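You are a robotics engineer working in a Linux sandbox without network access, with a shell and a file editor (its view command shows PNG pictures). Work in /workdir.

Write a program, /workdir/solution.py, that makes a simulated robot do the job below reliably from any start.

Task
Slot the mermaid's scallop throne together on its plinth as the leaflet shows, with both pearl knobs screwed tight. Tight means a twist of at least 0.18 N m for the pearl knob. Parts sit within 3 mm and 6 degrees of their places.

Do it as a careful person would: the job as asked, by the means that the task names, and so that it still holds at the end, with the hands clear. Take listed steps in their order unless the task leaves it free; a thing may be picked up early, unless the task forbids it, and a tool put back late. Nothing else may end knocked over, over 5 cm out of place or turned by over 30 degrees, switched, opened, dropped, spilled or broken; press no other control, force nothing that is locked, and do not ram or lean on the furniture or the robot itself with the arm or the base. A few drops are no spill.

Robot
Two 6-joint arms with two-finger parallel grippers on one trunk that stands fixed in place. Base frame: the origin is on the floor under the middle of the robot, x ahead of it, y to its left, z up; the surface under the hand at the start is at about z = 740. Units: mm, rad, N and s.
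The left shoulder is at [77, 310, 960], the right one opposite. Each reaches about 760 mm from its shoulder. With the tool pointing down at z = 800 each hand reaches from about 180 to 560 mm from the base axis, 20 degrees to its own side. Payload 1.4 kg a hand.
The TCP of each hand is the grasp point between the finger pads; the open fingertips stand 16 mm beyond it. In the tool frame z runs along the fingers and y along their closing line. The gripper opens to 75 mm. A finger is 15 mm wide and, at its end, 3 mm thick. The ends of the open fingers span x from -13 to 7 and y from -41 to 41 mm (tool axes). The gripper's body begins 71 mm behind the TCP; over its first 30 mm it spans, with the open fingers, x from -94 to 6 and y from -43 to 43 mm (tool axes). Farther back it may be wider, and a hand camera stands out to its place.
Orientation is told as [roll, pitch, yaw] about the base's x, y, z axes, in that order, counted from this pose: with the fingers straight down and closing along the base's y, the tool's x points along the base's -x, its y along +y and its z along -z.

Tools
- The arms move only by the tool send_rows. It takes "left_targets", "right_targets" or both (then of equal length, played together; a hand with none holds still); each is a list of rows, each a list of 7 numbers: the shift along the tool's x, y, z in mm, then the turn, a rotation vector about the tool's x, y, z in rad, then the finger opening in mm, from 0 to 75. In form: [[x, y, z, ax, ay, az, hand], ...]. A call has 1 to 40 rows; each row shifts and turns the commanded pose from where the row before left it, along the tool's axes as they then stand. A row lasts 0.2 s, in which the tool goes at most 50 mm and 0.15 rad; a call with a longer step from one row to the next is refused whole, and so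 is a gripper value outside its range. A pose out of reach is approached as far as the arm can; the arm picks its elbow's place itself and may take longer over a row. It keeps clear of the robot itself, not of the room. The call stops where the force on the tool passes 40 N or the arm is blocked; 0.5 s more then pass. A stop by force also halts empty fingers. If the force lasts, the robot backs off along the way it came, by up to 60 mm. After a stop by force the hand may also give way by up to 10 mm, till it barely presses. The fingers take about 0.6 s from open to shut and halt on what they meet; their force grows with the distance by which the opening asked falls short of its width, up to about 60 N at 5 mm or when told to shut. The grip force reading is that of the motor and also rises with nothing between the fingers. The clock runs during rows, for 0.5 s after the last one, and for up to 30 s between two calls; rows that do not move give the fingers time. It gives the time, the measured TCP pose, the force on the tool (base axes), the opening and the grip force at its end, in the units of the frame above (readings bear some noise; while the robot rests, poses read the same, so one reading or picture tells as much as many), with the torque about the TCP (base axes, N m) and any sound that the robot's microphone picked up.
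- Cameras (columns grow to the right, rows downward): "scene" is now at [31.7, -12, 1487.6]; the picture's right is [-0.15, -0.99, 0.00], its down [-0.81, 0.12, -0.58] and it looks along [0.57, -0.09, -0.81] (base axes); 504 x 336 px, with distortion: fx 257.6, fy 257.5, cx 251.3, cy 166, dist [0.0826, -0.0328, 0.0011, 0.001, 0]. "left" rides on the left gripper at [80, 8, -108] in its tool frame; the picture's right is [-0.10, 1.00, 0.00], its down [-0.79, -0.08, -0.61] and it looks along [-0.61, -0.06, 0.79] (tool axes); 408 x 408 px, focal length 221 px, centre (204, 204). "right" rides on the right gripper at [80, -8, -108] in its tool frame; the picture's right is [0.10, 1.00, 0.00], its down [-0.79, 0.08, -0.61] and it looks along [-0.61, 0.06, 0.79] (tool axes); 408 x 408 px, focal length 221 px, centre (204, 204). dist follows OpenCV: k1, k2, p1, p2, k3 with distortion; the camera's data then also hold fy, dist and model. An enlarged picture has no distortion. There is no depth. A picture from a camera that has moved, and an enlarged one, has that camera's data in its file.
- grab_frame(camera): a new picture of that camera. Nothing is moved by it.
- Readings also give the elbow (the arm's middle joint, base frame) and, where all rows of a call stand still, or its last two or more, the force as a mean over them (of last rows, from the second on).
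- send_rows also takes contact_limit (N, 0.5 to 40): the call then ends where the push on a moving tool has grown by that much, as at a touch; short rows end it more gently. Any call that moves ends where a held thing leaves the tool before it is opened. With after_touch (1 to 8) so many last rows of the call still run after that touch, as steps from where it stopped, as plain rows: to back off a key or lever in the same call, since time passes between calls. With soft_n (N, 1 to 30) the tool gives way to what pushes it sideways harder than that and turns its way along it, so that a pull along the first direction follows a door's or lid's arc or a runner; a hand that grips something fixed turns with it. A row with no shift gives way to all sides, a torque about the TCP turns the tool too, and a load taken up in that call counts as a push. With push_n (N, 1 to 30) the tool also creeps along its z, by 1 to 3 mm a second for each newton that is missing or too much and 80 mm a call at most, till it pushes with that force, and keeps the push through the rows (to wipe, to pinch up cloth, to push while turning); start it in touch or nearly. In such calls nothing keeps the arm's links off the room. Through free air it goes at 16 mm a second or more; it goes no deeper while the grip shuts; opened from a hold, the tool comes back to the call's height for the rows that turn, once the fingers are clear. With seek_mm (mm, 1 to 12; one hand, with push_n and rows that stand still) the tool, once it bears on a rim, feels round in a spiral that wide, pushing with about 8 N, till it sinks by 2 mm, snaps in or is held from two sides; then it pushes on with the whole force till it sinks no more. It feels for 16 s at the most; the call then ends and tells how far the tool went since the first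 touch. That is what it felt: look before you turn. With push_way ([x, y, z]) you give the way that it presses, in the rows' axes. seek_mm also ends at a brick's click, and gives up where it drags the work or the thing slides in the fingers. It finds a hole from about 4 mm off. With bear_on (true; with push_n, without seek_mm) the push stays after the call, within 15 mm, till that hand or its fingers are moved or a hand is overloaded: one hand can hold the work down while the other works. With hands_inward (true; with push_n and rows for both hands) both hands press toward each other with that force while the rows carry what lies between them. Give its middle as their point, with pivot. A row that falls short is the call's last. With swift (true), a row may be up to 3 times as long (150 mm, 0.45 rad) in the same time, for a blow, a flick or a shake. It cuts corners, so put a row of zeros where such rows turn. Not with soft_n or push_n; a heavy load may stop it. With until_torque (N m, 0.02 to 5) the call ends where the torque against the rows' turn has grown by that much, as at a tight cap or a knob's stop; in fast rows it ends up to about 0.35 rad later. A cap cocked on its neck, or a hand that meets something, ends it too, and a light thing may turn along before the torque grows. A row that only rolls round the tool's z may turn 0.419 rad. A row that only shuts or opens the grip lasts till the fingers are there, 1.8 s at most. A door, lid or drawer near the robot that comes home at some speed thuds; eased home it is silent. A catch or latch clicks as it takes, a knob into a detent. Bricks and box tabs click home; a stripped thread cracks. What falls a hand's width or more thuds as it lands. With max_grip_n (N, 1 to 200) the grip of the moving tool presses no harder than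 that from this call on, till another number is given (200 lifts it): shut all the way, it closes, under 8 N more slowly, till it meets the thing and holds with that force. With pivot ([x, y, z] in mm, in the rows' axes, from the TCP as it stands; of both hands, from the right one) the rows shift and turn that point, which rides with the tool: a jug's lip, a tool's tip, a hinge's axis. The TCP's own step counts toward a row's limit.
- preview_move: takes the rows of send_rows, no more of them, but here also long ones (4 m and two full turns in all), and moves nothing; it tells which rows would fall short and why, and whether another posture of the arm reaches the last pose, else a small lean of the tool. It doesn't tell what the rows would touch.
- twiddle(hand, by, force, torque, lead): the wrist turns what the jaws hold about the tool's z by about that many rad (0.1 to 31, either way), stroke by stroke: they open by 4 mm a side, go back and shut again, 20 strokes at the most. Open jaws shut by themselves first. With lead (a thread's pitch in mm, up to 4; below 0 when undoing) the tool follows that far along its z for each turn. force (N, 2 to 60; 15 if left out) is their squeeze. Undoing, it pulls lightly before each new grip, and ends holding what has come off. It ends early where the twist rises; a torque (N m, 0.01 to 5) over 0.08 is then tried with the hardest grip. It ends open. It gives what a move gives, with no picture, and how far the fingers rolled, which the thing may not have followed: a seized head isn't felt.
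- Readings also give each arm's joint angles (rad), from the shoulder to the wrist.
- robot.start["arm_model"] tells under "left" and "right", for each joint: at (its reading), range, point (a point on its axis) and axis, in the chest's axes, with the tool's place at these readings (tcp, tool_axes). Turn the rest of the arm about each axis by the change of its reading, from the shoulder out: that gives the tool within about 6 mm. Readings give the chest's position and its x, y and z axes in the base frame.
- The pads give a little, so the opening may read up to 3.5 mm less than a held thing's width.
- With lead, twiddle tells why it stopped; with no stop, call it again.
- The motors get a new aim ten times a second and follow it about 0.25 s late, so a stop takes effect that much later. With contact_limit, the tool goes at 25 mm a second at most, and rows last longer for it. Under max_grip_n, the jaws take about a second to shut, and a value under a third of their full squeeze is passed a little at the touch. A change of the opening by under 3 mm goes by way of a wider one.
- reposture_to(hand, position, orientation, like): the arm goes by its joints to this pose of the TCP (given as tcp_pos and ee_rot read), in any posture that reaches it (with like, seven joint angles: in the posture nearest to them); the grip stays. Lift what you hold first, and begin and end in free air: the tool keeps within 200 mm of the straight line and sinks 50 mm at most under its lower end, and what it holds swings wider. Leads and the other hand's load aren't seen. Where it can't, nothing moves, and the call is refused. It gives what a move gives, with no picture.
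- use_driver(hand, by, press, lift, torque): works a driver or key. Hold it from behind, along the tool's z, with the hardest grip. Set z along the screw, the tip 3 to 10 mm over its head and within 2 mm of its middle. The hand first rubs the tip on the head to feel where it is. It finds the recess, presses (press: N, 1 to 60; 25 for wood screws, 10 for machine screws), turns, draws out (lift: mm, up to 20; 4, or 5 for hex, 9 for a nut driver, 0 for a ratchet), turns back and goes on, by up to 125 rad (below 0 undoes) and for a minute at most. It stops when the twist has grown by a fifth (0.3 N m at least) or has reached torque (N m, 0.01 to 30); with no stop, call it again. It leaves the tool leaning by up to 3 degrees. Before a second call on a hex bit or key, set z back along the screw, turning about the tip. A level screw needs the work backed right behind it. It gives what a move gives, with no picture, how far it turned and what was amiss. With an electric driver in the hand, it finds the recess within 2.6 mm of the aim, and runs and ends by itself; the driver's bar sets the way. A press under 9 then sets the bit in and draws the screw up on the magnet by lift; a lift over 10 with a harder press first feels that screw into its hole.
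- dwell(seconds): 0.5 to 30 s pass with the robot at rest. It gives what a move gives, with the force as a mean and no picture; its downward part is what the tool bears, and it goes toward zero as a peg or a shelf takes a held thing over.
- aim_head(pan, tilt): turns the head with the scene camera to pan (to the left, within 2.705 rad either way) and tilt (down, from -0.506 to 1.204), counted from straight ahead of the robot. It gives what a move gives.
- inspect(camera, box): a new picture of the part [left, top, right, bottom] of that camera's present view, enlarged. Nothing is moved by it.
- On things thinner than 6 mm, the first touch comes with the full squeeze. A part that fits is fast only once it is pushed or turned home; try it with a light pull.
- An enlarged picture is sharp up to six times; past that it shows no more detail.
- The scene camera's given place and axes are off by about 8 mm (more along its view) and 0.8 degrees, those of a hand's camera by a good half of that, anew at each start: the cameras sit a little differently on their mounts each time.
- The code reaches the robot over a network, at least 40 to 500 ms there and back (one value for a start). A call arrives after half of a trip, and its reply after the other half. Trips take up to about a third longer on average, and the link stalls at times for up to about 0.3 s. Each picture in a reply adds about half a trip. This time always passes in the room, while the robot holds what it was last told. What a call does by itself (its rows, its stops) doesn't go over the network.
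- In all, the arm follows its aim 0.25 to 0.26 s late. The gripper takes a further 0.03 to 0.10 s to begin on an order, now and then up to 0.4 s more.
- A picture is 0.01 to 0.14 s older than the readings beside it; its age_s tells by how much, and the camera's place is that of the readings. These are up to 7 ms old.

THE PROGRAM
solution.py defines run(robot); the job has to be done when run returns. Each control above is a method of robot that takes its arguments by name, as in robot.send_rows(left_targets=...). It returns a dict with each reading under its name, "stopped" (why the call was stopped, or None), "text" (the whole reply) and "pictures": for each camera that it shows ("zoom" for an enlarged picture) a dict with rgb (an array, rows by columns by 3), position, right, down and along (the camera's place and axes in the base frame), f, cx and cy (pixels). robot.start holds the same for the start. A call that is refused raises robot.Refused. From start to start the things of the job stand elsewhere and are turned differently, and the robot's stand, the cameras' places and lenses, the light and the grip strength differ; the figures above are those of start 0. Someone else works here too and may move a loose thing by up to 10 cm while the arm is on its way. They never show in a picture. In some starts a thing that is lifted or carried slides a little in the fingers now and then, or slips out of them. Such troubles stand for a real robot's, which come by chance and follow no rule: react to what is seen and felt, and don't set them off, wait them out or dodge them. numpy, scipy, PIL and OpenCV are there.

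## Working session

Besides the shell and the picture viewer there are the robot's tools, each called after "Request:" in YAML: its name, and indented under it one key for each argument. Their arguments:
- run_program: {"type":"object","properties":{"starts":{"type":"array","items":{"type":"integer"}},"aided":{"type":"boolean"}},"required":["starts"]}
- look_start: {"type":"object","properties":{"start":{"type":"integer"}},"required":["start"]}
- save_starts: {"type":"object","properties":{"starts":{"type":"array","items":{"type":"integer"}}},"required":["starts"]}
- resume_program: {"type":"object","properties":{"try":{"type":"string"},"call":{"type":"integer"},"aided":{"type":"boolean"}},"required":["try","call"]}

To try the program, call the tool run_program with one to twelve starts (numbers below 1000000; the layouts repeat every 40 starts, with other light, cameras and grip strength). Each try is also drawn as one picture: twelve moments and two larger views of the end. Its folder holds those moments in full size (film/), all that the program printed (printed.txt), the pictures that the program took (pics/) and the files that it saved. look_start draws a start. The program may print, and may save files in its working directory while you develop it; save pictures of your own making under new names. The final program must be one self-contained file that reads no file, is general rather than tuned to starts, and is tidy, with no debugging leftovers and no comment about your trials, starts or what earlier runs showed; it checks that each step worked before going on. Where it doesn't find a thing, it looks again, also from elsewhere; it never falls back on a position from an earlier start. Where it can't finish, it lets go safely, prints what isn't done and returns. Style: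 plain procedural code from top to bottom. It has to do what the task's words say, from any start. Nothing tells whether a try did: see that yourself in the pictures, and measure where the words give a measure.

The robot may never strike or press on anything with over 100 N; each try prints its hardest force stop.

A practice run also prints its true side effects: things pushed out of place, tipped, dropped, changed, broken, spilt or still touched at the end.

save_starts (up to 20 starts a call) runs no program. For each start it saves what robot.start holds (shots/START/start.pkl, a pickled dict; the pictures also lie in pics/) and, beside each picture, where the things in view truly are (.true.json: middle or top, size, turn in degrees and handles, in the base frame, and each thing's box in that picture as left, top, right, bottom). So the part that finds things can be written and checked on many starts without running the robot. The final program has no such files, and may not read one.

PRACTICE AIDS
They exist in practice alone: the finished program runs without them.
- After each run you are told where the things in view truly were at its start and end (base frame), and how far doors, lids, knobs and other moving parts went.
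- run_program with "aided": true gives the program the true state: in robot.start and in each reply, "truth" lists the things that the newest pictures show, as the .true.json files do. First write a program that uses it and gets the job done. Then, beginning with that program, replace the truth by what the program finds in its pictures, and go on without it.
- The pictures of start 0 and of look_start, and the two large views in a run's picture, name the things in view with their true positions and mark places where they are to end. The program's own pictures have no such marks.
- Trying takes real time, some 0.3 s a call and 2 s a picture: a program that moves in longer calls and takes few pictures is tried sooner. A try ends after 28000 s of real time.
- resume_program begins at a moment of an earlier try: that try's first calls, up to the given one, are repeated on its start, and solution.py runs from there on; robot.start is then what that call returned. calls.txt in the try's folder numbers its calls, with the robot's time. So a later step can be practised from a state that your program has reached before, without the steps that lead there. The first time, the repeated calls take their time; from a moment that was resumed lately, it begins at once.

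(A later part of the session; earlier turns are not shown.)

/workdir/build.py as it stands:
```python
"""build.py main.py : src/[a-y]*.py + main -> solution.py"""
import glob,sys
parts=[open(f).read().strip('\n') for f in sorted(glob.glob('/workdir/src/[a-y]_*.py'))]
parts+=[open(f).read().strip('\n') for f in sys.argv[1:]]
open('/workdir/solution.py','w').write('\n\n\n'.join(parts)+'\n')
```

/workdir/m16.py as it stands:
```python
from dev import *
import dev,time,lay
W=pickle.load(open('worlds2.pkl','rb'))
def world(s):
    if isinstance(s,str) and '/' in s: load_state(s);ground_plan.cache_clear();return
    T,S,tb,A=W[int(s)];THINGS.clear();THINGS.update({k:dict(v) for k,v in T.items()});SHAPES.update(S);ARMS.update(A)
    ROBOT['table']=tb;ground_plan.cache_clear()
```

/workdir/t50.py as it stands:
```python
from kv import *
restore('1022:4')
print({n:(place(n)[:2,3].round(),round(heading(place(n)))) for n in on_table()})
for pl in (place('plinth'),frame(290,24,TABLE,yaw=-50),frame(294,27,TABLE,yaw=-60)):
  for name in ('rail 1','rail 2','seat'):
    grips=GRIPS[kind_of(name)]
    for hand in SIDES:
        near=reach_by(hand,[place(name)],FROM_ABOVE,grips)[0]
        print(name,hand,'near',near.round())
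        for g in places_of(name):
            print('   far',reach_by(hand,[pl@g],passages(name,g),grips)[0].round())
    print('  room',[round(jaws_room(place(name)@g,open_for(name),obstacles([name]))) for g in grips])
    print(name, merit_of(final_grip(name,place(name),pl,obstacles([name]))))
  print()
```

```bash
cd /workdir; ls ks | grep 1022; sed -i "s/1022:4/1022_4/" t50.py; python3 t50.py 2>&1 | head -90
```

```text
1022_0.pkl
1022_1.pkl
1022_2.pkl
1022_3.pkl
1022_4.pkl
{'plinth': (array([285.,  33.]), -44), 'seat': (array([ 316., -212.]), -2), 'rib rack': (array([398., 275.]), -99), 'plate rack': (array([ 259., -353.]), -86), 'cushion': (array([280., 380.]), 81), 'knob 1': (array([228., 205.]), 0), 'knob 2': (array([240., 300.]), 0), 'wall': (array([-276., -373.]), -99), 'clutter 0': (array([-190.,  146.]), 0), 'clutter 1': (array([-190.,  146.]), 0), 'clutter 2': (array([-190.,  146.]), 0), 'clutter 3': (array([-190.,  146.]), 0), 'clutter 4': (array([-190.,  146.]), 0), 'leaflet 5': (array([472.,  91.]), 175), 'clutter 6': (array([-190.,  146.]), 0)}
rail 1 left near [ -59. -229. -102. -188. -146. -145. -188. -106. -229. -104. -267. -104. -301. -104.]
   far [  84. -121.  107. -122.   90. -122.   62. -123.   35. -124.    6. -124.  -26. -123.]
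   far [-121.   84. -122.  107. -123.   90. -123.   62. -124.   35. -123.    6. -122.  -26.]
rail 1 right near [ 24. -35.  28. -13.  34.  10.  43.  27.  54.  24.  66.  24.  79.  28.]
   far [18. 62. 30. 68. 40. 65. 49. 60. 57. 53. 65. 43. 69. 31.]
   far [63. 18. 68. 30. 65. 40. 60. 49. 52. 57. 43. 65. 30. 69.]
  room [-26, -56, -20, -42, -15, -23, -14, -19, -30, -31, -68, -31, -94, -29]
rail 1 -99
rail 2 left near [ -67. -235. -109. -194. -152. -152. -194. -109. -235.  -97. -272.  -96. -307.  -96.]
   far [  87. -121.  110. -118.   93. -115.   65. -111.   38. -107.    9. -104.  -24. -101.]
   far [-121.   87. -118.  110. -115.   92. -111.   65. -108.   37. -104.    8. -102.  -25.]
rail 2 right near [ 41. -19.  44.   1.  50.  20.  57.  40.  67.  41.  78.  42.  83.  45.]
   far [15. 47. 28. 46. 36. 43. 42. 39. 46. 33. 49. 26. 50. 17.]
   far [47. 15. 46. 27. 43. 36. 39. 42. 33. 46. 26. 49. 17. 50.]
  room [2, -46, 3, -31, 4, -13, 5, 5, -20, 4, -58, 3, -92, 2]
rail 2 32.841945934274
seat left near [ 12. -35. -11. -11. -35.   0. -59.   5. -84.   9.]
   far [ 107. -123.   80. -122.   53. -121.   25. -120.   -4. -124.]
seat right near [ 74. -73.  94. -65. 104. -57.  81. -50.  58. -44.]
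   far [30. 54. 40. 51. 49. 46. 55. 39. 57. 29.]
  room [-2, 8, 8, 8, 8, 8, 8, 8, 8, 8]
seat 35.97846688378959

rail 1 left near [ -59. -229. -102. -188. -146. -145. -188. -106. -229. -104. -267. -104. -301. -104.]
   far [  90. -118.  114. -119.   90. -123.   61. -121.   33. -117.    2. -112.  -36. -108.]
   far [-118.   91. -119.  114. -123.   89. -121.   61. -116.   32. -112.    1. -108.  -37.]
rail 1 right near [ 24. -35.  28. -13.  34.  10.  43.  27.  54.  24.  66.  24.  79.  28.]
   far [ 8. 72. 20. 74. 31. 68. 40. 61. 48. 51. 56. 39. 64. 24.]
   far [72.  8. 74. 20. 68. 31. 60. 40. 51. 48. 39. 56. 24. 64.]
  room [-26, -56, -20, -42, -15, -23, -14, -19, -30, -31, -68, -31, -94, -29]
rail 1 -99
rail 2 left near [ -67. -235. -109. -194. -152. -152. -194. -109. -235.  -97. -272.  -96. -307.  -96.]
   far [  90. -118.  114. -120.   89. -122.   61. -124.   32. -122.    2. -119.  -36. -117.]
   far [-118.   91. -120.  114. -121.   89. -124.   61. -122.   32. -119.    2. -117.  -36.]
rail 2 right near [ 41. -19.  44.   1.  50.  20.  57.  40.  67.  41.  78.  42.  83.  45.]
   far [ 4. 55. 17. 51. 28. 46. 38. 40. 48. 32. 56. 23. 59. 12.]
   far [55.  4. 51. 17. 46. 28. 40. 38. 32. 47. 22. 56. 11. 59.]
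  room [2, -46, 3, -31, 4, -13, 5, 5, -20, 4, -58, 3, -92, 2]
rail 2 32.79480504010555
seat left near [ 12. -35. -11. -11. -35.   0. -59.   5. -84.   9.]
   far [ 108. -121.   80. -124.   52. -119.   23. -115.   -8. -110.]
seat right near [ 74. -73.  94. -65. 104. -57.  81. -50.  58. -44.]
   far [20. 60. 31. 54. 40. 47. 48. 37. 56. 25.]
  room [-2, 8, 8, 8, 8, 8, 8, 8, 8, 8]
seat 35.79918825745042

rail 1 left near [ -59. -229. -102. -188. -146. -145. -188. -106. -229. -104. -267. -104. -301. -104.]
   far [  95. -115.  118. -109.   92. -103.   65.  -96.   36.  -90.    5.  -84.  -32.  -80.]
   far [-115.   95. -109.  118. -102.   92.  -96.   64.  -90.   35.  -84.    5.  -80.  -33.]
rail 1 right near [ 24. -35.  28. -13.  34.  10.  43.  27.  54.  24.  66.  24.  79.  28.]
   far [-13.  91.  -0.  81.  11.  70.  20.  57.  29.  42.  36.  24.  42.   2.]
   far [ 91. -14.  81.  -0.  70.  11.  57.  20.  42.  29.  24.  36.   1.  42.]
  room [-26, -56, -20, -42, -15, -23, -14, -19, -30, -31, -68, -31, -94, -29]
rail 1 -99
rail 2 left near [ -67. -235. -109. -194. -152. -152. -194. -109. -235.  -97. -272.  -96. -307.  -96.]
   far [  88. -115.  111. -113.   86. -110.   58. -108.   31. -106.    1. -104.  -34. -103.]
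   far [-115.   89. -113.  112. -110.   85. -108.   58. -105.   30. -103.    1. -102.  -35.]
rail 2 right near [ 41. -19.  44.   1.  50.  20.  57.  40.  67.  41.  78.  42.  83.  45.]
   far [-17.  69.  -4.  60.   7.  49.  17.  38.  25.  25.  33.  10.  41.  -6.]
   far [ 70. -17.  60.  -4.  49.   7.  38.  16.  25.  25.  10.  33.  -6.  40.]
  room [2, -46, 3, -31, 4, -13, 5, 5, -20, 4, -58, 3, -92, 2]
rail 2 32.75196077826973
seat left near [ 12. -35. -11. -11. -35.   0. -59.   5. -84.   9.]
   far [ 109. -108.   82. -101.   54.  -95.   26.  -88.   -5.  -82.]
seat right near [ 74. -73.  94. -65. 104. -57.  81. -50.  58. -44.]
   far [-0. 67. 11. 56. 20. 43. 28. 28. 36.  9.]
  room [-2, 8, 8, 8, 8, 8, 8, 8, 8, 8]
seat 32.07792870645189
```

```bash
cd /workdir; python3 build.py src/z_run.py; cp solution.py final_044.py; cp -r src src_044; tail -15 solution.py; head -30 solution.py
```

```text
            print(f'Trouble: {trouble}')
    print('Not done: ' + ', '.join(' '.join([step.__name__.replace('_', ' '), *names]) for step, *names in steps))


def run(robot):
    steps = list(STEPS)
    try:
        set_up(robot)
        while steps:
            persist(*steps[0])
            steps.pop(0)
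        print('The throne is built.')
    except Exception as trouble:
        print(f'Giving up: {trouble}')
        give_up(steps)
"""Builds the scallop throne: panels, rails, seat, knobs, ribs and cushion, in the leaflet's order."""
from functools import lru_cache
from itertools import chain, islice, product

import cv2
import numpy as np
from numpy.lib.stride_tricks import sliding_window_view
from scipy.spatial import ConvexHull
from scipy.spatial.transform import Rotation


# ---------------------------------------------------------------- poses (4 x 4, mm)

def frame(x=0., y=0., z=0., roll=0., pitch=0., yaw=0.):
    """The pose at a place, turned by degrees about x, then y, then z."""
    a, b, c = np.radians((roll, pitch, yaw))
    sa, ca, sb, cb, sc, cc = np.sin(a), np.cos(a), np.sin(b), np.cos(b), np.sin(c), np.cos(c)
    return np.array([[cc * cb, cc * sb * sa - sc * ca, cc * sb * ca + sc * sa, x],
                     [sc * cb, sc * sb * sa + cc * ca, sc * sb * ca - cc * sa, y],
                     [-sb, cb * sa, cb * ca, z],
                     [0, 0, 0, 1]])


def inv(pose):
    back = np.eye(4)
    back[:3, :3] = pose[:3, :3].T
    back[:3, 3] = -pose[:3, 3] @ pose[:3, :3]
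    return back
```

Request:
run_program:
  starts: [28,29,30,31]

```text
start 28: the program ran to its end; ended at 1691 s after 804 calls; force stops 0; side effects: none; picture: runs/044_start28/film.png
truly, at the start (base frame, mm): throne plinth middle [451.0, -104.0, 789.0], turned -94.0 degrees; teal side panel middle [398.0, -405.0, 783.0], turned -108.0 degrees; blue cross rail middle [318.0, -378.0, 763.0], turned -108.0 degrees; teal side panel middle [438.0, -418.0, 783.0], turned -108.0 degrees; blue cross rail middle [358.0, -392.0, 763.0], turned -108.0 degrees; throne seat middle [436.0, -265.0, 751.0], turned -9.0 degrees; pink shell rib middle [545.0, 290.0, 808.0], turned -99.0 degrees; yellow shell rib middle [568.0, 167.0, 803.0], turned -99.0 degrees; yellow shell rib middle [443.0, 187.0, 803.0], turned -99.0 degrees; orange shell rib middle [500.0, 275.0, 792.0], turned -99.0 degrees; orange shell rib middle [583.0, 262.0, 792.0], turned -99.0 degrees; purple shell rib middle [526.0, 173.0, 780.0], turned -99.0 degrees; purple shell rib middle [459.0, 285.0, 780.0], turned -99.0 degrees; red velvet cushion middle [556.0, 55.0, 749.0], turned -6.0 degrees; pearl knob middle [647.0, 114.0, 752.0], turned 166.0 degrees; pearl knob middle [277.0, -225.0, 752.0], turned -71.0 degrees
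truly, at the end (base frame, mm): throne plinth middle [353.0, -5.0, 789.0], turned -77.0 degrees; teal side panel middle [343.0, 39.0, 785.0], turned -167.0 degrees; teal side panel middle [364.0, -49.0, 785.0], turned -167.0 degrees; throne seat middle [354.0, -4.0, 831.0], turned -77.0 degrees; pink shell rib middle [395.0, 5.0, 889.0], turned 103.0 degrees; yellow shell rib middle [401.0, -34.0, 884.0], turned -77.0 degrees; yellow shell rib middle [383.0, 43.0, 884.0], turned 103.0 degrees; orange shell rib middle [378.0, 67.0, 873.0], turned 103.0 degrees; orange shell rib middle [407.0, -57.0, 873.0], turned -77.0 degrees; purple shell rib middle [374.0, 84.0, 860.0], turned 103.0 degrees; purple shell rib middle [411.0, -75.0, 860.0], turned -77.0 degrees; red velvet cushion middle [346.0, -7.0, 836.0], turned 103.0 degrees; pearl knob middle [304.0, 53.0, 839.0], turned -46.0 degrees; pearl knob middle [334.0, -79.0, 839.0], turned 17.0 degrees; panel rack middle [378.0, -398.0, 748.0], turned -108.0 degrees; tail fabric middle [434.0, 429.0, 748.0], turned -13.0 degrees
The throne is built.

start 29: the program ran to its end; ended at 1310 s after 785 calls; force stops 0; side effects: none; picture: runs/044_start29/film.png
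truly, at the start (base frame, mm): throne plinth middle [514.0, -140.0, 789.0], turned -92.0 degrees; teal side panel middle [443.0, -454.0, 783.0], turned -96.0 degrees; blue cross rail middle [359.0, -446.0, 763.0], turned -96.0 degrees; teal side panel middle [484.0, -458.0, 783.0], turned -96.0 degrees; blue cross rail middle [401.0, -450.0, 763.0], turned -96.0 degrees; throne seat middle [471.0, -300.0, 751.0], turned -9.0 degrees; pink shell rib middle [580.0, 255.0, 808.0], turned -99.0 degrees; yellow shell rib middle [603.0, 131.0, 803.0], turned -99.0 degrees; yellow shell rib middle [479.0, 151.0, 803.0], turned -99.0 degrees; orange shell rib middle [535.0, 240.0, 792.0], turned -99.0 degrees; orange shell rib middle [618.0, 227.0, 792.0], turned -99.0 degrees; purple shell rib middle [562.0, 138.0, 780.0], turned -99.0 degrees; purple shell rib middle [494.0, 250.0, 780.0], turned -99.0 degrees; red velvet cushion middle [588.0, 24.0, 749.0], turned -14.0 degrees; pearl knob middle [390.0, -34.0, 752.0], turned -17.0 degrees; pearl knob middle [339.0, -231.0, 752.0], turned 173.0 degrees
truly, at the end (base frame, mm): throne plinth middle [393.0, -27.0, 789.0], turned -77.0 degrees; teal side panel middle [383.0, 17.0, 785.0], turned 13.0 degrees; teal side panel middle [404.0, -71.0, 785.0], turned 13.0 degrees; throne seat middle [393.0, -26.0, 831.0], turned -76.0 degrees; pink shell rib middle [432.0, -17.0, 889.0], turned 103.0 degrees; yellow shell rib middle [442.0, -55.0, 884.0], turned -76.0 degrees; yellow shell rib middle [425.0, 22.0, 884.0], turned 104.0 degrees; orange shell rib middle [418.0, 46.0, 873.0], turned 104.0 degrees; orange shell rib middle [447.0, -79.0, 873.0], turned -76.0 degrees; purple shell rib middle [413.0, 63.0, 860.0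], turned 104.0 degrees; purple shell rib middle [452.0, -96.0, 860.0], turned -76.0 degrees; red velvet cushion middle [385.0, -29.0, 836.0], turned 104.0 degrees; pearl knob middle [343.0, 31.0, 839.0], turned -94.0 degrees; pearl knob middle [375.0, -101.0, 839.0], turned -140.0 degrees; panel rack middle [421.0, -452.0, 748.0], turned -95.0 degrees; tail fabric middle [469.0, 394.0, 748.0], turned -13.0 degrees
The throne is built.

start 30: the program ran to its end; ended at 412 s after 253 calls; force stops 0; side effects: none; picture: runs/044_start30/film.png
truly, at the start (base frame, mm): throne plinth middle [439.0, -224.0, 789.0], turned -98.0 degrees; teal side panel middle [384.0, -525.0, 783.0], turned -90.0 degrees; blue cross rail middle [300.0, -526.0, 763.0], turned -90.0 degrees; teal side panel middle [426.0, -525.0, 783.0], turned -90.0 degrees; blue cross rail middle [342.0, -525.0, 763.0], turned -90.0 degrees; throne seat middle [400.0, -371.0, 751.0], turned -9.0 degrees; pink shell rib middle [509.0, 184.0, 808.0], turned -99.0 degrees; yellow shell rib middle [532.0, 61.0, 803.0], turned -99.0 degrees; yellow shell rib middle [408.0, 80.0, 803.0], turned -99.0 degrees; orange shell rib middle [464.0, 169.0, 792.0], turned -99.0 degrees; orange shell rib middle [547.0, 156.0, 792.0], turned -99.0 degrees; purple shell rib middle [491.0, 67.0, 780.0], turned -99.0 degrees; purple shell rib middle [423.0, 179.0, 780.0], turned -99.0 degrees; red velvet cushion middle [301.0, -72.0, 749.0], turned 25.0 degrees; pearl knob middle [252.0, -292.0, 752.0], turned -5.0 degrees; pearl knob middle [328.0, 243.0, 752.0], turned -149.0 degrees
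truly, at the end (base frame, mm): throne plinth middle [439.0, -224.0, 789.0], turned -98.0 degrees; teal side panel middle [445.0, -180.0, 785.0], turned -8.0 degrees; blue cross rail middle [466.0, -228.0, 805.0], turned 82.0 degrees; teal side panel middle [433.0, -269.0, 785.0], turned -8.0 degrees; blue cross rail middle [411.0, -220.0, 805.0], turned 82.0 degrees; throne seat middle [400.0, -371.0, 751.0], turned -9.0 degrees; pink shell rib middle [352.0, 160.0, 808.0], turned -87.0 degrees; yellow shell rib middle [404.0, 44.0, 803.0], turned -87.0 degrees; yellow shell rib middle [278.0, 37.0, 803.0], turned -87.0 degrees; orange shell rib middle [315.0, 136.0, 792.0], turned -87.0 degrees; orange shell rib middle [399.0, 140.0, 792.0], turned -87.0 degrees; purple shell rib middle [362.0, 42.0, 780.0], turned -87.0 degrees; purple shell rib middle [274.0, 137.0, 780.0], turned -87.0 degrees; red velvet cushion middle [301.0, -72.0, 749.0], turned 25.0 degrees; pearl knob middle [252.0, -292.0, 752.0], turned -5.0 degrees; pearl knob middle [276.0, -192.0, 752.0], turned -179.0 degrees
Trouble: no hand can fit the seat
Trouble: no hand can fit the seat
Trouble: no hand can fit the seat
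Trouble: no hand can fit the seat
Trouble: no hand can fit the seat
Trouble: no hand can fit the seat
Trouble: no hand can fit the seat
Trouble: no hand can fit the seat
Giving up: the attempts are used up
Not done: fit seat, fit knob 1, run down knob 1, fit knob 2, run down knob 2, tighten knob 2, tighten knob 1, tighten knob 2, check seat, lay ready cushion, fit purple 1, fit purple 2, fit orange 1, fit orange 2, fit yellow 1, fit yellow 2, fit pink 1, fit cushion, centre cushion, check throne

start 31: the program ran to its end; ended at 1742 s after 891 calls; force stops 0; side effects: none; picture: runs/044_start31/film.png
truly, at the start (base frame, mm): throne plinth middle [447.0, -144.0, 789.0], turned -98.0 degrees; teal side panel middle [406.0, -457.0, 783.0], turned -90.0 degrees; blue cross rail middle [322.0, -457.0, 763.0], turned -90.0 degrees; teal side panel middle [448.0, -457.0, 783.0], turned -90.0 degrees; blue cross rail middle [364.0, -457.0, 763.0], turned -90.0 degrees; throne seat middle [400.0, -300.0, 751.0], turned -9.0 degrees; pink shell rib middle [509.0, 255.0, 808.0], turned -99.0 degrees; yellow shell rib middle [532.0, 131.0, 803.0], turned -99.0 degrees; yellow shell rib middle [408.0, 151.0, 803.0], turned -99.0 degrees; orange shell rib middle [464.0, 240.0, 792.0], turned -99.0 degrees; orange shell rib middle [547.0, 227.0, 792.0], turned -99.0 degrees; purple shell rib middle [491.0, 138.0, 780.0], turned -99.0 degrees; purple shell rib middle [424.0, 250.0, 780.0], turned -99.0 degrees; red velvet cushion middle [520.0, 19.0, 749.0], turned -8.0 degrees; pearl knob middle [295.0, -73.0, 752.0], turned 171.0 degrees; pearl knob middle [282.0, -211.0, 752.0], turned -163.0 degrees
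truly, at the end (base frame, mm): throne plinth middle [365.0, -85.0, 789.0], turned -77.0 degrees; teal side panel middle [356.0, -41.0, 785.0], turned 13.0 degrees; teal side panel middle [375.0, -129.0, 785.0], turned 13.0 degrees; throne seat middle [365.0, -84.0, 831.0], turned -77.0 degrees; pink shell rib middle [404.0, -76.0, 889.0], turned 103.0 degrees; yellow shell rib middle [413.0, -114.0, 884.0], turned -77.0 degrees; yellow shell rib middle [396.0, -37.0, 884.0], turned 103.0 degrees; orange shell rib middle [390.0, -13.0, 873.0], turned 103.0 degrees; orange shell rib middle [418.0, -138.0, 873.0], turned -77.0 degrees; purple shell rib middle [388.0, 5.0, 860.0], turned 103.0 degrees; purple shell rib middle [422.0, -155.0, 860.0], turned -77.0 degrees; red velvet cushion middle [357.0, -87.0, 836.0], turned -77.0 degrees; pearl knob middle [316.0, -26.0, 839.0], turned 103.0 degrees; pearl knob middle [346.0, -159.0, 839.0], turned 162.0 degrees; tail fabric middle [399.0, 394.0, 748.0], turned -13.0 degrees; panel rack middle [385.0, -457.0, 748.0], turned -90.0 degrees
The throne is built.
```

View /workdir/runs/044_start30/film.png

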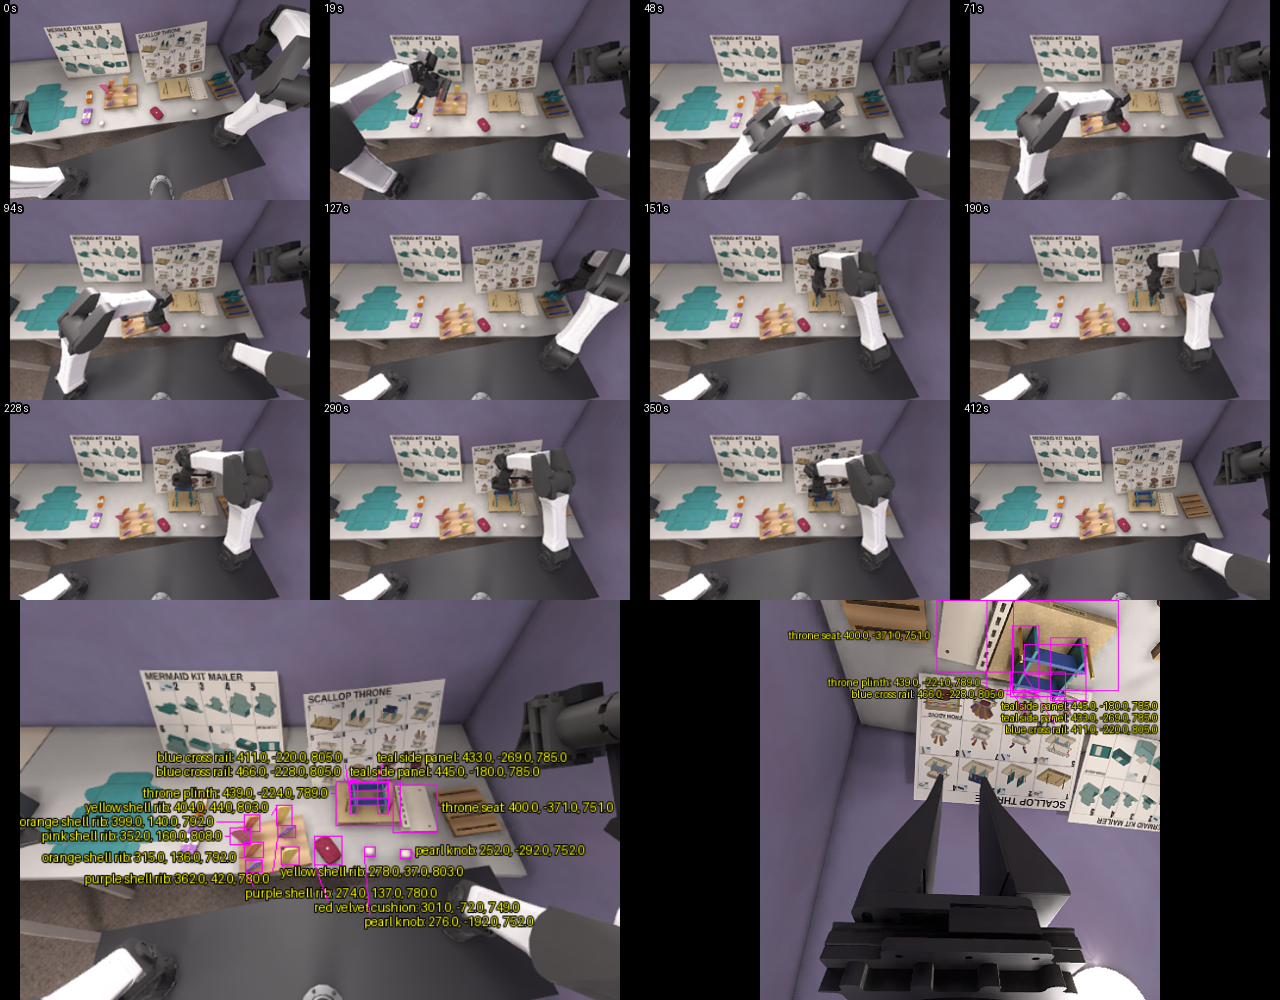

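```bash
cd /workdir; ls runs/044_start30; ls runs/044_start30/pics | head -20; head -20 runs/044_start30/calls.txt | cut -c1-200; cat ksim.py; cat dbg.py main1.py
```

```text
calls.txt
film
film.png
pics
printed.txt
solution.py
000_left.json
000_left.png
000_right.json
000_right.png
000_scene.json
000_scene.png
005_scene.json
005_scene.png
006_zoom.json
006_zoom.png
007_zoom.json
007_zoom.png
008_zoom.json
008_zoom.png
011_zoom.json
011_zoom.png
015_zoom.json
015_zoom.png
019_zoom.json
019_zoom.png
1 2.4 s send_rows
2 4.6 s send_rows
3 5.8 s aim_head
4 6.0 s grab_frame
5 6.1 s inspect
6 6.3 s inspect
7 6.5 s inspect
8 12.6 s send_rows
9 12.7 s inspect
10 15.7 s send_rows
11 19.1 s send_rows
12 19.2 s inspect
13 23.1 s send_rows
14 35.6 s send_rows
15 35.7 s inspect
16 36.1 s inspect
17 37.2 s send_rows
18 38.6 s send_rows
19 39.9 s send_rows
20 41.9 s send_rows
"""kinematic simulator: real planning and routes, stubbed vision and contact. usage: ksim.py seed..."""
from m16 import *
import dev,sys,time,traceback,copy
G=dev.__dict__
S={}
def true_of(hand,read):
    j=solve(hand,read)[0];return nudged(read,jacobian(hand,j)@S['off'][hand]+S['shift'])
def reply(text='',stopped=None):
    r=dict(time_s=S['t'],text=text,stopped=stopped)
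    for h in SIDES:
        M=S['read'][h];r[h+'_tcp_pos']=M[:3,3];r[h+'_ee_rot']=Rotation.from_matrix((M@inv(DOWN))[:3,:3]).as_euler('xyz');r[h+'_gripper_width']=S['w'][h]
    return r
def note(*a): S['notes'].append(f"[{S['step']}] "+' '.join(str(x) for x in a))
class Fake:
    def send_rows(s,left_targets=None,right_targets=None,**k):
        h='left' if left_targets else 'right';rows=left_targets or right_targets
        S['read'][h]=S.get('cmd',{}).get(h,S['read'][h])
        if S['travel']: room=obstacles(family(h));form=load(h);worst=(99,)
        for row in rows:
            assert np.linalg.norm(row[:3])<=50*(3 if k.get('swift') else 1) and np.linalg.norm(row[3:6])<=(.45 if k.get('swift') else .15 if np.linalg.norm(row[3:5])>1e-3 else .419),('row',row)
            M=S['read'][h]@from_step(np.array(row[:6]));S['t']+=.2
            if leeway(h,M)<0:
                note('short',sys._getframe(3).f_code.co_name,h,round(float(leeway(h,M))),S['subject'])
                if leeway(h,M)<-3: return reply('out of reach')
            S['read'][h]=M;S['w'][h]=max(row[6],thickness(S['subject'])-1) if row[6]==0 else row[6]
            if S['travel']:
                T=true_of(h,M);c=min(clearance(form,T,room,10.),over_table(form,T))
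                L=links(h,solve(h,M)[0]+S['off'][h])
                l=min(clearance(f,p,room[1:],10.) for f,p in zip(LIMBS,L[1:]))
                if min(c,l)<worst[0]: worst=min(c,l),'limb' if l<c else 'hand',T,L
        if S['travel'] and worst[0]<1:
            what=[n for n in THINGS if n not in family(h) and (clearance(form,worst[2],[obstacle(form_of(n),place(n))],10.) if worst[1]=='hand' else min(clearance(f,p,[obstacle(form_of(n),place(n))],10.) for f,p in zip(LIMBS,worst[3][1:])))<1]
            note('near',h,worst[1],round(worst[0],1),what)
        S['t']+=.7
        return reply()
def wrap_(name,f):
    old=G[name];G[name]=lambda *a,**k:f(old,*a,**k)
def _travel(old,h,p):
    S['travel']=True
    try: old(h,p)
    finally: S['travel']=False
wrap_('travel',_travel)
def _sight(h,names,pts): learn_error(h,true_of(h,read_pose(h)));return None,.2
def _approach(old,h,n,*a,**k):
    S['subject']=n
    if S['rng'].random()<S['push'] and kind_of(n) in FAR_GRIPS and THINGS[n]['on'] is None:
        for _ in range(50):
            a_=S['rng'].uniform(0,6.28);p=frame(*S['rng'].uniform(30,100)*np.array([np.cos(a_),np.sin(a_)]))@place(n)@frame(yaw=S['rng'].uniform(-30,30))
            if beyond_table(n,p)<-10 and p[0,3]>200 and min(apart(n,p,o,place(o)) for o in on_table(n))>10:
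                put(n,p,None);S['push']/=3;raise Trouble(f'(pushed {n} to {p[:2,3].round()})')
    return old(h,n,*a,**k)
wrap_('approach',_approach)
def _find_board(n):
    if S['dragged']:
        r=S['rng'];put(n,frame(*r.normal(0,4,2))@place(n)@frame(yaw=r.normal(0,5 if n=='plinth' else 2.5)),None);S['dragged']=False
        for o in on_table(n):
            if apart(n,place(n),o,place(o))<-3 and o!='wall': note('overlap',n,o,round(float(apart(n,place(n),o,place(o)))))
def _drag(old,n,*a,**k):
    S['dragged']=True;S['drags']+=1;return old(n,*a,**k)
wrap_('drag',_drag)
def _look():
    for h in SIDES: back_off(h)
    for h in SIDES:
        for n in family(h)[1:]:
            if THINGS[n].get('spot') is not None: set_down(h,n)
def _print(*a):
    if str(a[0]).startswith('Trouble'):
        e=sys.exc_info()[1];note(*a, '' if isinstance(e,Trouble) else traceback.format_exc())
def _final(old,n,*a):
    r=old(n,*a)
    if sys._getframe(2).f_code.co_name=='fit' and r and r[0]<(8 if n!='seat' else 99): note('merit',n,round(r[0]),r[1],round(float(tilt_of(r[2]))))
    return r
wrap_('final_grip',_final)
def _down(old,h,n):
    if n=='seat': note('seat laid',h,THINGS[n]['spot'][:2,3].round(),round(heading(THINGS[n]['spot'])))
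    return old(h,n)
wrap_('set_down',_down)
G.update(sight=_sight,spot=lambda *a:None,remeasure=lambda *a,**k:True,in_hand=lambda *a:np.ones(1),hand_view=lambda *a:None,head_view=lambda *a:None,
         find_board=_find_board,pressing=lambda h,aim,f,p:aim,look_again=_look,print=_print)
def _twist(h,n,tool,half):
    sag=close_on(h,n,tool,-half,200);roll(h,tool,-half,half,sag,8);return True
def _thread(h,n,goal,sag):
    roll(h,frame(z=6)@place('plinth')@goal@inv(THINGS[n]['pose']),0,THINGS[n]['stroke'],sag,8,3);return True
G.update(twist_home=_twist,start_thread=_thread)
def make(seed):
    r=S['rng']=np.random.default_rng(seed)
    world(r.integers(20));anchor=place('rib rack')[:2,3];world(seed%20)
    for k in list(SHAPES):
        if k.startswith(('wall','leaflet','clutter')) and k not in THINGS: del SHAPES[k]
    d=(anchor-place('rib rack')[:2,3]+r.normal(0,10,2))*(seed>=20)
    for n in on_table(): THINGS[n]['pose']=frame(*d)@THINGS[n]['pose']
    tb=ROBOT['table'].copy();tb[:,2]-=tb[:,:2]@d;ROBOT['table']=tb
    if seed>=1000:
        A=frame(*place('rib rack')[:3,3],yaw=-9);R={'plinth':((-25,-330,-115),(18,-300,-83)),'seat':((-62,-494,-33),(8,-455,10)),'plate rack':((-48,-648,-118),(95,-618,-84))}
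        old={n:place(n) for n in R}
        for _ in range(3000):
            for n,(a,b) in R.items():
                x,y,w=r.uniform(a,b);put(n,frame(*carry(A,(x,y,0)),yaw=w),None)
            if all(apart(n,place(n),o,place(o))>(8 if o in R or o in ('cushion','rib rack') else -5) for n in R for o in on_table(n,*KNOBS)): break
        else:
            for n in R: put(n,old[n],None)
    for n in KNOBS:
        while place(n)[0,3]<195 or min(apart(n,place(n),o,place(o)) for o in on_table(n))<5 or beyond_table(n,place(n))>-5:
            put(n,frame(r.uniform(200,480),r.uniform(-340,150),TABLE),None)
    S.update(off={h:r.normal(0,.028,6)*(.7,.7,.7,1,1,1) for h in SIDES},shift=np.r_[r.normal(0,5,3),0,0,0],t=0,notes=[],travel=False,subject='panel 1',step=0,dragged=False,drags=0,push=.3,
             read={h:parking(h) for h in SIDES},w={h:75 for h in SIDES})
    ROBOT.update({'controls':Fake(),'reply':reply(),'rack home':place('rib rack'),'empty spots':[]})
    for h,n in (('right','plinth'),('left','rib rack')):
        ARMS[h]=dict(aim=parking(h),opening=75,sightings=[]);m=place(n)[:3,3];w=outward(h,m)
        S['read'][h]=pointing(m-90*w+200*UP,np.degrees(np.arctan2(w[1],w[0])),20);ROBOT['reply']=reply();_sight(h,0,0)
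        S['read'][h]=parking(h);ROBOT['reply']=reply()
def save(tag): pickle.dump((THINGS,ARMS,{k:v for k,v in ROBOT.items() if k!='controls'},{k:v for k,v in SHAPES.items() if k.startswith(('clutter','wall','leaflet'))},S),open(f'/workdir/ks/{tag}.pkl','wb'))
def restore(tag):
    a,b,c,d,s=pickle.load(open(f'/workdir/ks/{tag}.pkl','rb'));THINGS.clear();THINGS.update(a);ARMS.update(b);ROBOT.update(c,controls=Fake());SHAPES.update(d);S.update(s);ground_plan.cache_clear()
def go(seed,first=0):
    t=time.time()
    if first: restore(f'{seed}_{first}');S['notes']=[]
    else: make(seed)
    res='OK'
    for k,st in list(enumerate(dev.STEPS))[first:int(os.environ.get('LAST',99))]:
        S['step']=k;save(f'{seed}_{k}')
        try: persist(*st)
        except Trouble: res=f'FAILED at {k} {st[0].__name__} {st[1:]}';break
    away=gap(ROBOT['rack home'],place('rib rack'))
    if res=='OK' and (away[0]>47 or away[1]>29): res=f'RACK {np.round(away)}'
    p=place('plinth');out=[]
    for n in S['notes']:
        if n not in out: out.append(n)
    sys.stdout.write(f"== {seed} {res} plinth {p[:2,3].round()} {round(heading(p))} drags {S['drags']} sim {round(S['t'])} real {round(time.time()-t)}\n"+''.join('     '+n+'\n' for n in out));sys.stdout.flush()
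if __name__=='__main__':
    os.makedirs('/workdir/ks',exist_ok=True)
    for a in sys.argv[1:]: go(*map(int,a.split(':')))
# ---- development only
import pickle as _pk, time as _tm, functools as _ft
from PIL import Image as _Im
np.set_printoptions(precision=1,suppress=True,linewidth=200)
import builtins as _bi, glob as _gl
_LOG=open('log.txt','w',buffering=1)
def print(*a):
    _bi.print(*a,file=_LOG)
    if str(a[0]).startswith('Trouble:'):
        import traceback as tb,sys
        if not isinstance(sys.exc_info()[1],Trouble): _bi.print(tb.format_exc(),file=_LOG);_bi.print('BUG')
    if str(a[0]).startswith(('TROUBLE','== resumed','DONE','Trouble','The')): _bi.print(*a)
_N=[0];_T0=_tm.time();_VIEWS=[];_CALLS=[0];_TRUTH={}
def deg6(M):
    s=to_step(M);s[3:]=np.degrees(s[3:]);return s
def _now(): return f"[{ROBOT['reply']['time_s']:.0f}s #{_CALLS[0]}]"
def _draw(view,items,text):
    k=816/view['image'].shape[1] if view['image'].shape[1]<816 else 1
    im=cv2.resize((view['image']*1.3).clip(0,255).astype(np.uint8),None,fx=k,fy=k,interpolation=cv2.INTER_CUBIC)
    for j,name in enumerate(items):
        edges=seen_edges(view,whole(name) if j or name in BOARDS else form_of(name),place(name),blockers(family(name)))
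        if len(edges):
            u,_,_,ok=edge_pixels(view,edges,place(name))
            for x,y in ((u[ok]+.5)*k).astype(int): im[y,x]=im[y,x-1]=im[y-1,x]=((255,0,0),(0,255,0))[j%2]
    cv2.putText(im,text,(3,18),0,.6,(255,255,0),2)
    return im
def _save(views,items,text):
    _N[0]+=1
    for i,v in enumerate(views): _Im.fromarray(_draw(v,items,f'{_N[0]} {text}')).save(f'o{_N[0]:03d}_{i}.jpg',quality=85)
    return f'o{_N[0]}'
_LAST=[None]
_locate=locate
def locate(*a,**k):
    _LAST[0]=r=_locate(*a,**k);return r
def _fit(): return f'share {np.round(_LAST[0][1]*100).astype(int)} sd {_LAST[0][2]}' if _LAST[0] else '-'
class _Counted:
    def __init__(s,r): s.r=r;s.start=r.start;s.Refused=r.Refused
    def __getattr__(s,n):
        def f(**k):
            r=getattr(s.r,n)(**k);_CALLS[0]+=1
            for t in r.get('truth',[]) if k.get('camera')=='scene' else []: _TRUTH.setdefault('new',[]).append(t)
            e=[l for l in r['text'].split('\n') if not l.startswith(('left_','right_','chest','head','time_s')) and 'joints allow' not in l] if n not in('inspect','grab_frame') else []
            if e or r.get('stopped'): print('   >>',_CALLS[0],n,r.get('stopped'),str(e)[:500])
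            return r
        return f
_set_up=set_up
def set_up(robot): _set_up(_Counted(robot))
def _wrap(name,after):
    f=globals()[name]
    def g(*a,**k):
        _LAST[0]=None
        try: r=f(*a,**k)
        except Trouble as e:
            print('  FAIL',name,e,_fit());raise
        after(r,*a,**k);return r
    globals()[name]=g
def _before(name,say):
    f=globals()[name]
    def g(*a,**k):
        say(*a,**k);return f(*a,**k)
    globals()[name]=g
_head_view=head_view
def head_view(p):
    _TRUTH['new']=[];_VIEWS[:]=[_head_view(p)];return _VIEWS[0]
_wrap('spot',lambda r,n,p:print('    spot',n,_fit()[:11],place(n)[:2,3],round(heading(place(n)),1)))
def _sight(r,h,names,p):
    r=r[0],r[1]<CLEAR,round(r[1],2)
    if not r[1] and len(names)==1 and names[0]!='plinth': snap('sight',r[0],h,names)
    e=arm_error(h,read_pose(h));print('    sight',h,r[1],r[2],_fit(),'err',e[:3],np.degrees(e[3:]),'' if r[1] else _save([r[0]],names[:1],'sight'))
_wrap('sight',_sight)
_rem=remeasure
def remeasure(n,views,*a,**k):
    old=place(n);r=_rem(n,views,*a,**k);print('    remeasure',n,r,_fit()[:14],deg6(inv(old)@place(n)),_save(views,[n]+[THINGS[n]['on']]*bool(THINGS[n]['on']),n));return r
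_ih=in_hand
def in_hand(h,n,views):
    old=THINGS[n]['pose'];r=_ih(h,n,views);print('    in_hand',n,np.round(r*100),deg6(THINGS[n]['pose']@inv(old)),_save(views,[n,'plinth'],n));return r
_GOAL=[None]
_before('gauge',lambda h,n,g:_GOAL.__setitem__(0,g))
_wrap('gauge',lambda r,h,n,g:print('   gauged',_now(),*miss_of(n,g)))
def _bring(r,h,n,pose,stride=6,force=(0,0,0),point=(0,0,0),sag=None):
    home=place('plinth')@_GOAL[0] if _GOAL[0] is not None else pose
    d=deg6(inv(home)@place(n));want=carry(inv(home)@pose,point);got=carry(inv(home)@place(n),point)
    print('     bring',_CALLS[0],'F',np.array(force)@home[:3,:3],'want',want,'miss',got-want,'ang',d[3:],'lag',lag(h)[:3])
_wrap('bring',_bring)
_wrap('wiggle',lambda r,h,n,p,*a,**k:print('     wiggled',deg6(inv(p)@place(n))))
_wrap('approach',lambda r,h,n,g,*a:print('   at grip',_now(),deg6(inv(place(n)@g)@tool_pose(h))))
def _take(h,n,g):
    _GOAL[0]=None;print('TAKE',_now(),n,h,'tilt',round(float(tilt_of(g))),'reach',reach(h,[place(n)@g]))
_before('take',_take)
_wrap('take',lambda r,h,n,g:print('   taken',_now(),'width',width(h),'lag',lag(h)[:3],'z',round(place(n)[2,3]-TABLE,1)))
_wrap('come_to',lambda r,n:print('   come_to',r[0],r[2]))
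_wrap('travel',lambda r,h,p:print('    travel',_now(),h,deg6(inv(p)@tool_pose(h))))
_END=[None]
def _drag(n,p,hd,g):
    _END[0]=p(6)[-1];print('DRAG',_now(),n,'from',place(n)[:2,3],round(heading(place(n))),'to',_END[0][:2,3],round(heading(_END[0])))
_before('drag',_drag)
_wrap('drag',lambda r,n,p,hd,g:print('   dragged',_now(),place(n)[:2,3],round(heading(place(n))),_save(_VIEWS,[n],n)))
_wrap('find_board',lambda r,n:None)
_wrap('measure_place',lambda r,h,n,g:print('PLACED',_now(),n,*miss_of(n,g),truth_of(n)))
def truth_of(n):
    T=_TRUTH.get('new',[]);P=[t for t in T if 'plinth' in t['name']];key=n.split()[0]
    if not P: return ''
    P=frame(*P[0]['centre'][:2],740,yaw=P[0]['yaw'])
    return [(carry(inv(P),t['centre']),round(wrap(t['yaw']-heading(P))),t['tilt']) for t in T if key in t['name'] and abs(carry(inv(P),t['centre'])[:2]).max()<110]
def snap(tag,*x):
    x=[{k:v for k,v in a.items() if isinstance(k,str)} if isinstance(a,dict) else a for a in x]
    _pk.dump((THINGS,ARMS,{k:v for k,v in ROBOT.items() if k!='controls'},{k:v for k,v in SHAPES.items() if k.startswith(('clutter','wall','leaflet'))},x),open(f'snap_{tag}{_CALLS[0]}.pkl','wb'))
def dump(tag):
    ROBOT['_time']=ROBOT['reply']['time_s']
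    _pk.dump((THINGS,ARMS,{k:v for k,v in ROBOT.items() if k not in('controls','reply')},{k:v for k,v in SHAPES.items() if k.startswith(('clutter','wall','leaflet'))},_CALLS[0]),open(f'state_{tag}.pkl','wb'))
    print('== state',tag,_now(),'real',round(_tm.time()-_T0))
def undump(robot):
    """finds the saved state that belongs to this moment"""
    ROBOT.update(controls=_Counted(robot),reply=robot.start)
    if 'left_tcp_pos' not in robot.start: act('dwell',seconds=.5)
    t=ROBOT['reply']['time_s'];best=None
    for f in sorted(_gl.glob('/workdir/runs/*/state_*.pkl')):
        try:
            st=_pk.load(open(f,'rb'));ts=st[2].get('_time') or [float(l.split()[1]) for l in open(f.rsplit('/',1)[0]+'/calls.txt') if l[0].isdigit() and int(l.split()[0])<=st[4]][-1]
        except Exception: continue
        d=abs(t-ts)+sum(gap(st[1][h]['aim'],read_pose(h))[0] for h in SIDES)/10
        if not best or d<best[0]: best=d,f,st
    a,b,c,d,n=best[2];_CALLS[0]+=n;THINGS.update(a);ARMS.update(b);ROBOT.update(c);SHAPES.update(d);ROBOT.setdefault('empty spots',[])
    print('== resumed',best[1][14:],round(best[0],1))

_before('look_again',lambda:(print('LOOK',_now()),dump(f'trouble{_CALLS[0]}')))
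_tmap=table_map
def table_map(*a):
    c=_tmap(*a);_pk.dump({k:v for k,v in c.items() if isinstance(k,str)},open(f'chart{_CALLS[0]}.pkl','wb'));_Im.fromarray((c['image']*1.2).clip(0,255).astype(np.uint8)).save(f'chart{_CALLS[0]}.jpg');return c
_wrap('plan_places',lambda r:print('PLAN',r[0][:2,3],heading(r[0]),(r[1]-place('rib rack'))[:2,3],heading(r[1])))
_wrap('roll',lambda r,h,t,a,b,s,st,*x,**k:print('      roll',_CALLS[0],round(a,1),round(b,1),'wound',round(-np.degrees(lag(h)[5]),1),'at',deg6(inv(t)@tool_pose(h))[:3],width(h)))
def run(robot):
    import traceback
    try:
        first=0
        if robot.start.get('time_s',1)>0: undump(robot);first=ROBOT['step']
        else: set_up(robot);ROBOT['step']=0;dump('setup')
        for k in range(first,len(STEPS)):
            ROBOT['step']=k;print('STEP',k,STEPS[k][0].__name__,*STEPS[k][1:]);persist(*STEPS[k]);ROBOT['step']=k+1;dump(f'{k+1:02d}')
        print('DONE',_now())
    except Exception as e:
        print('TROUBLE',_now(),repr(e));print(traceback.format_exc());dump('trouble');give_up(STEPS[ROBOT.get('step',0):])
```

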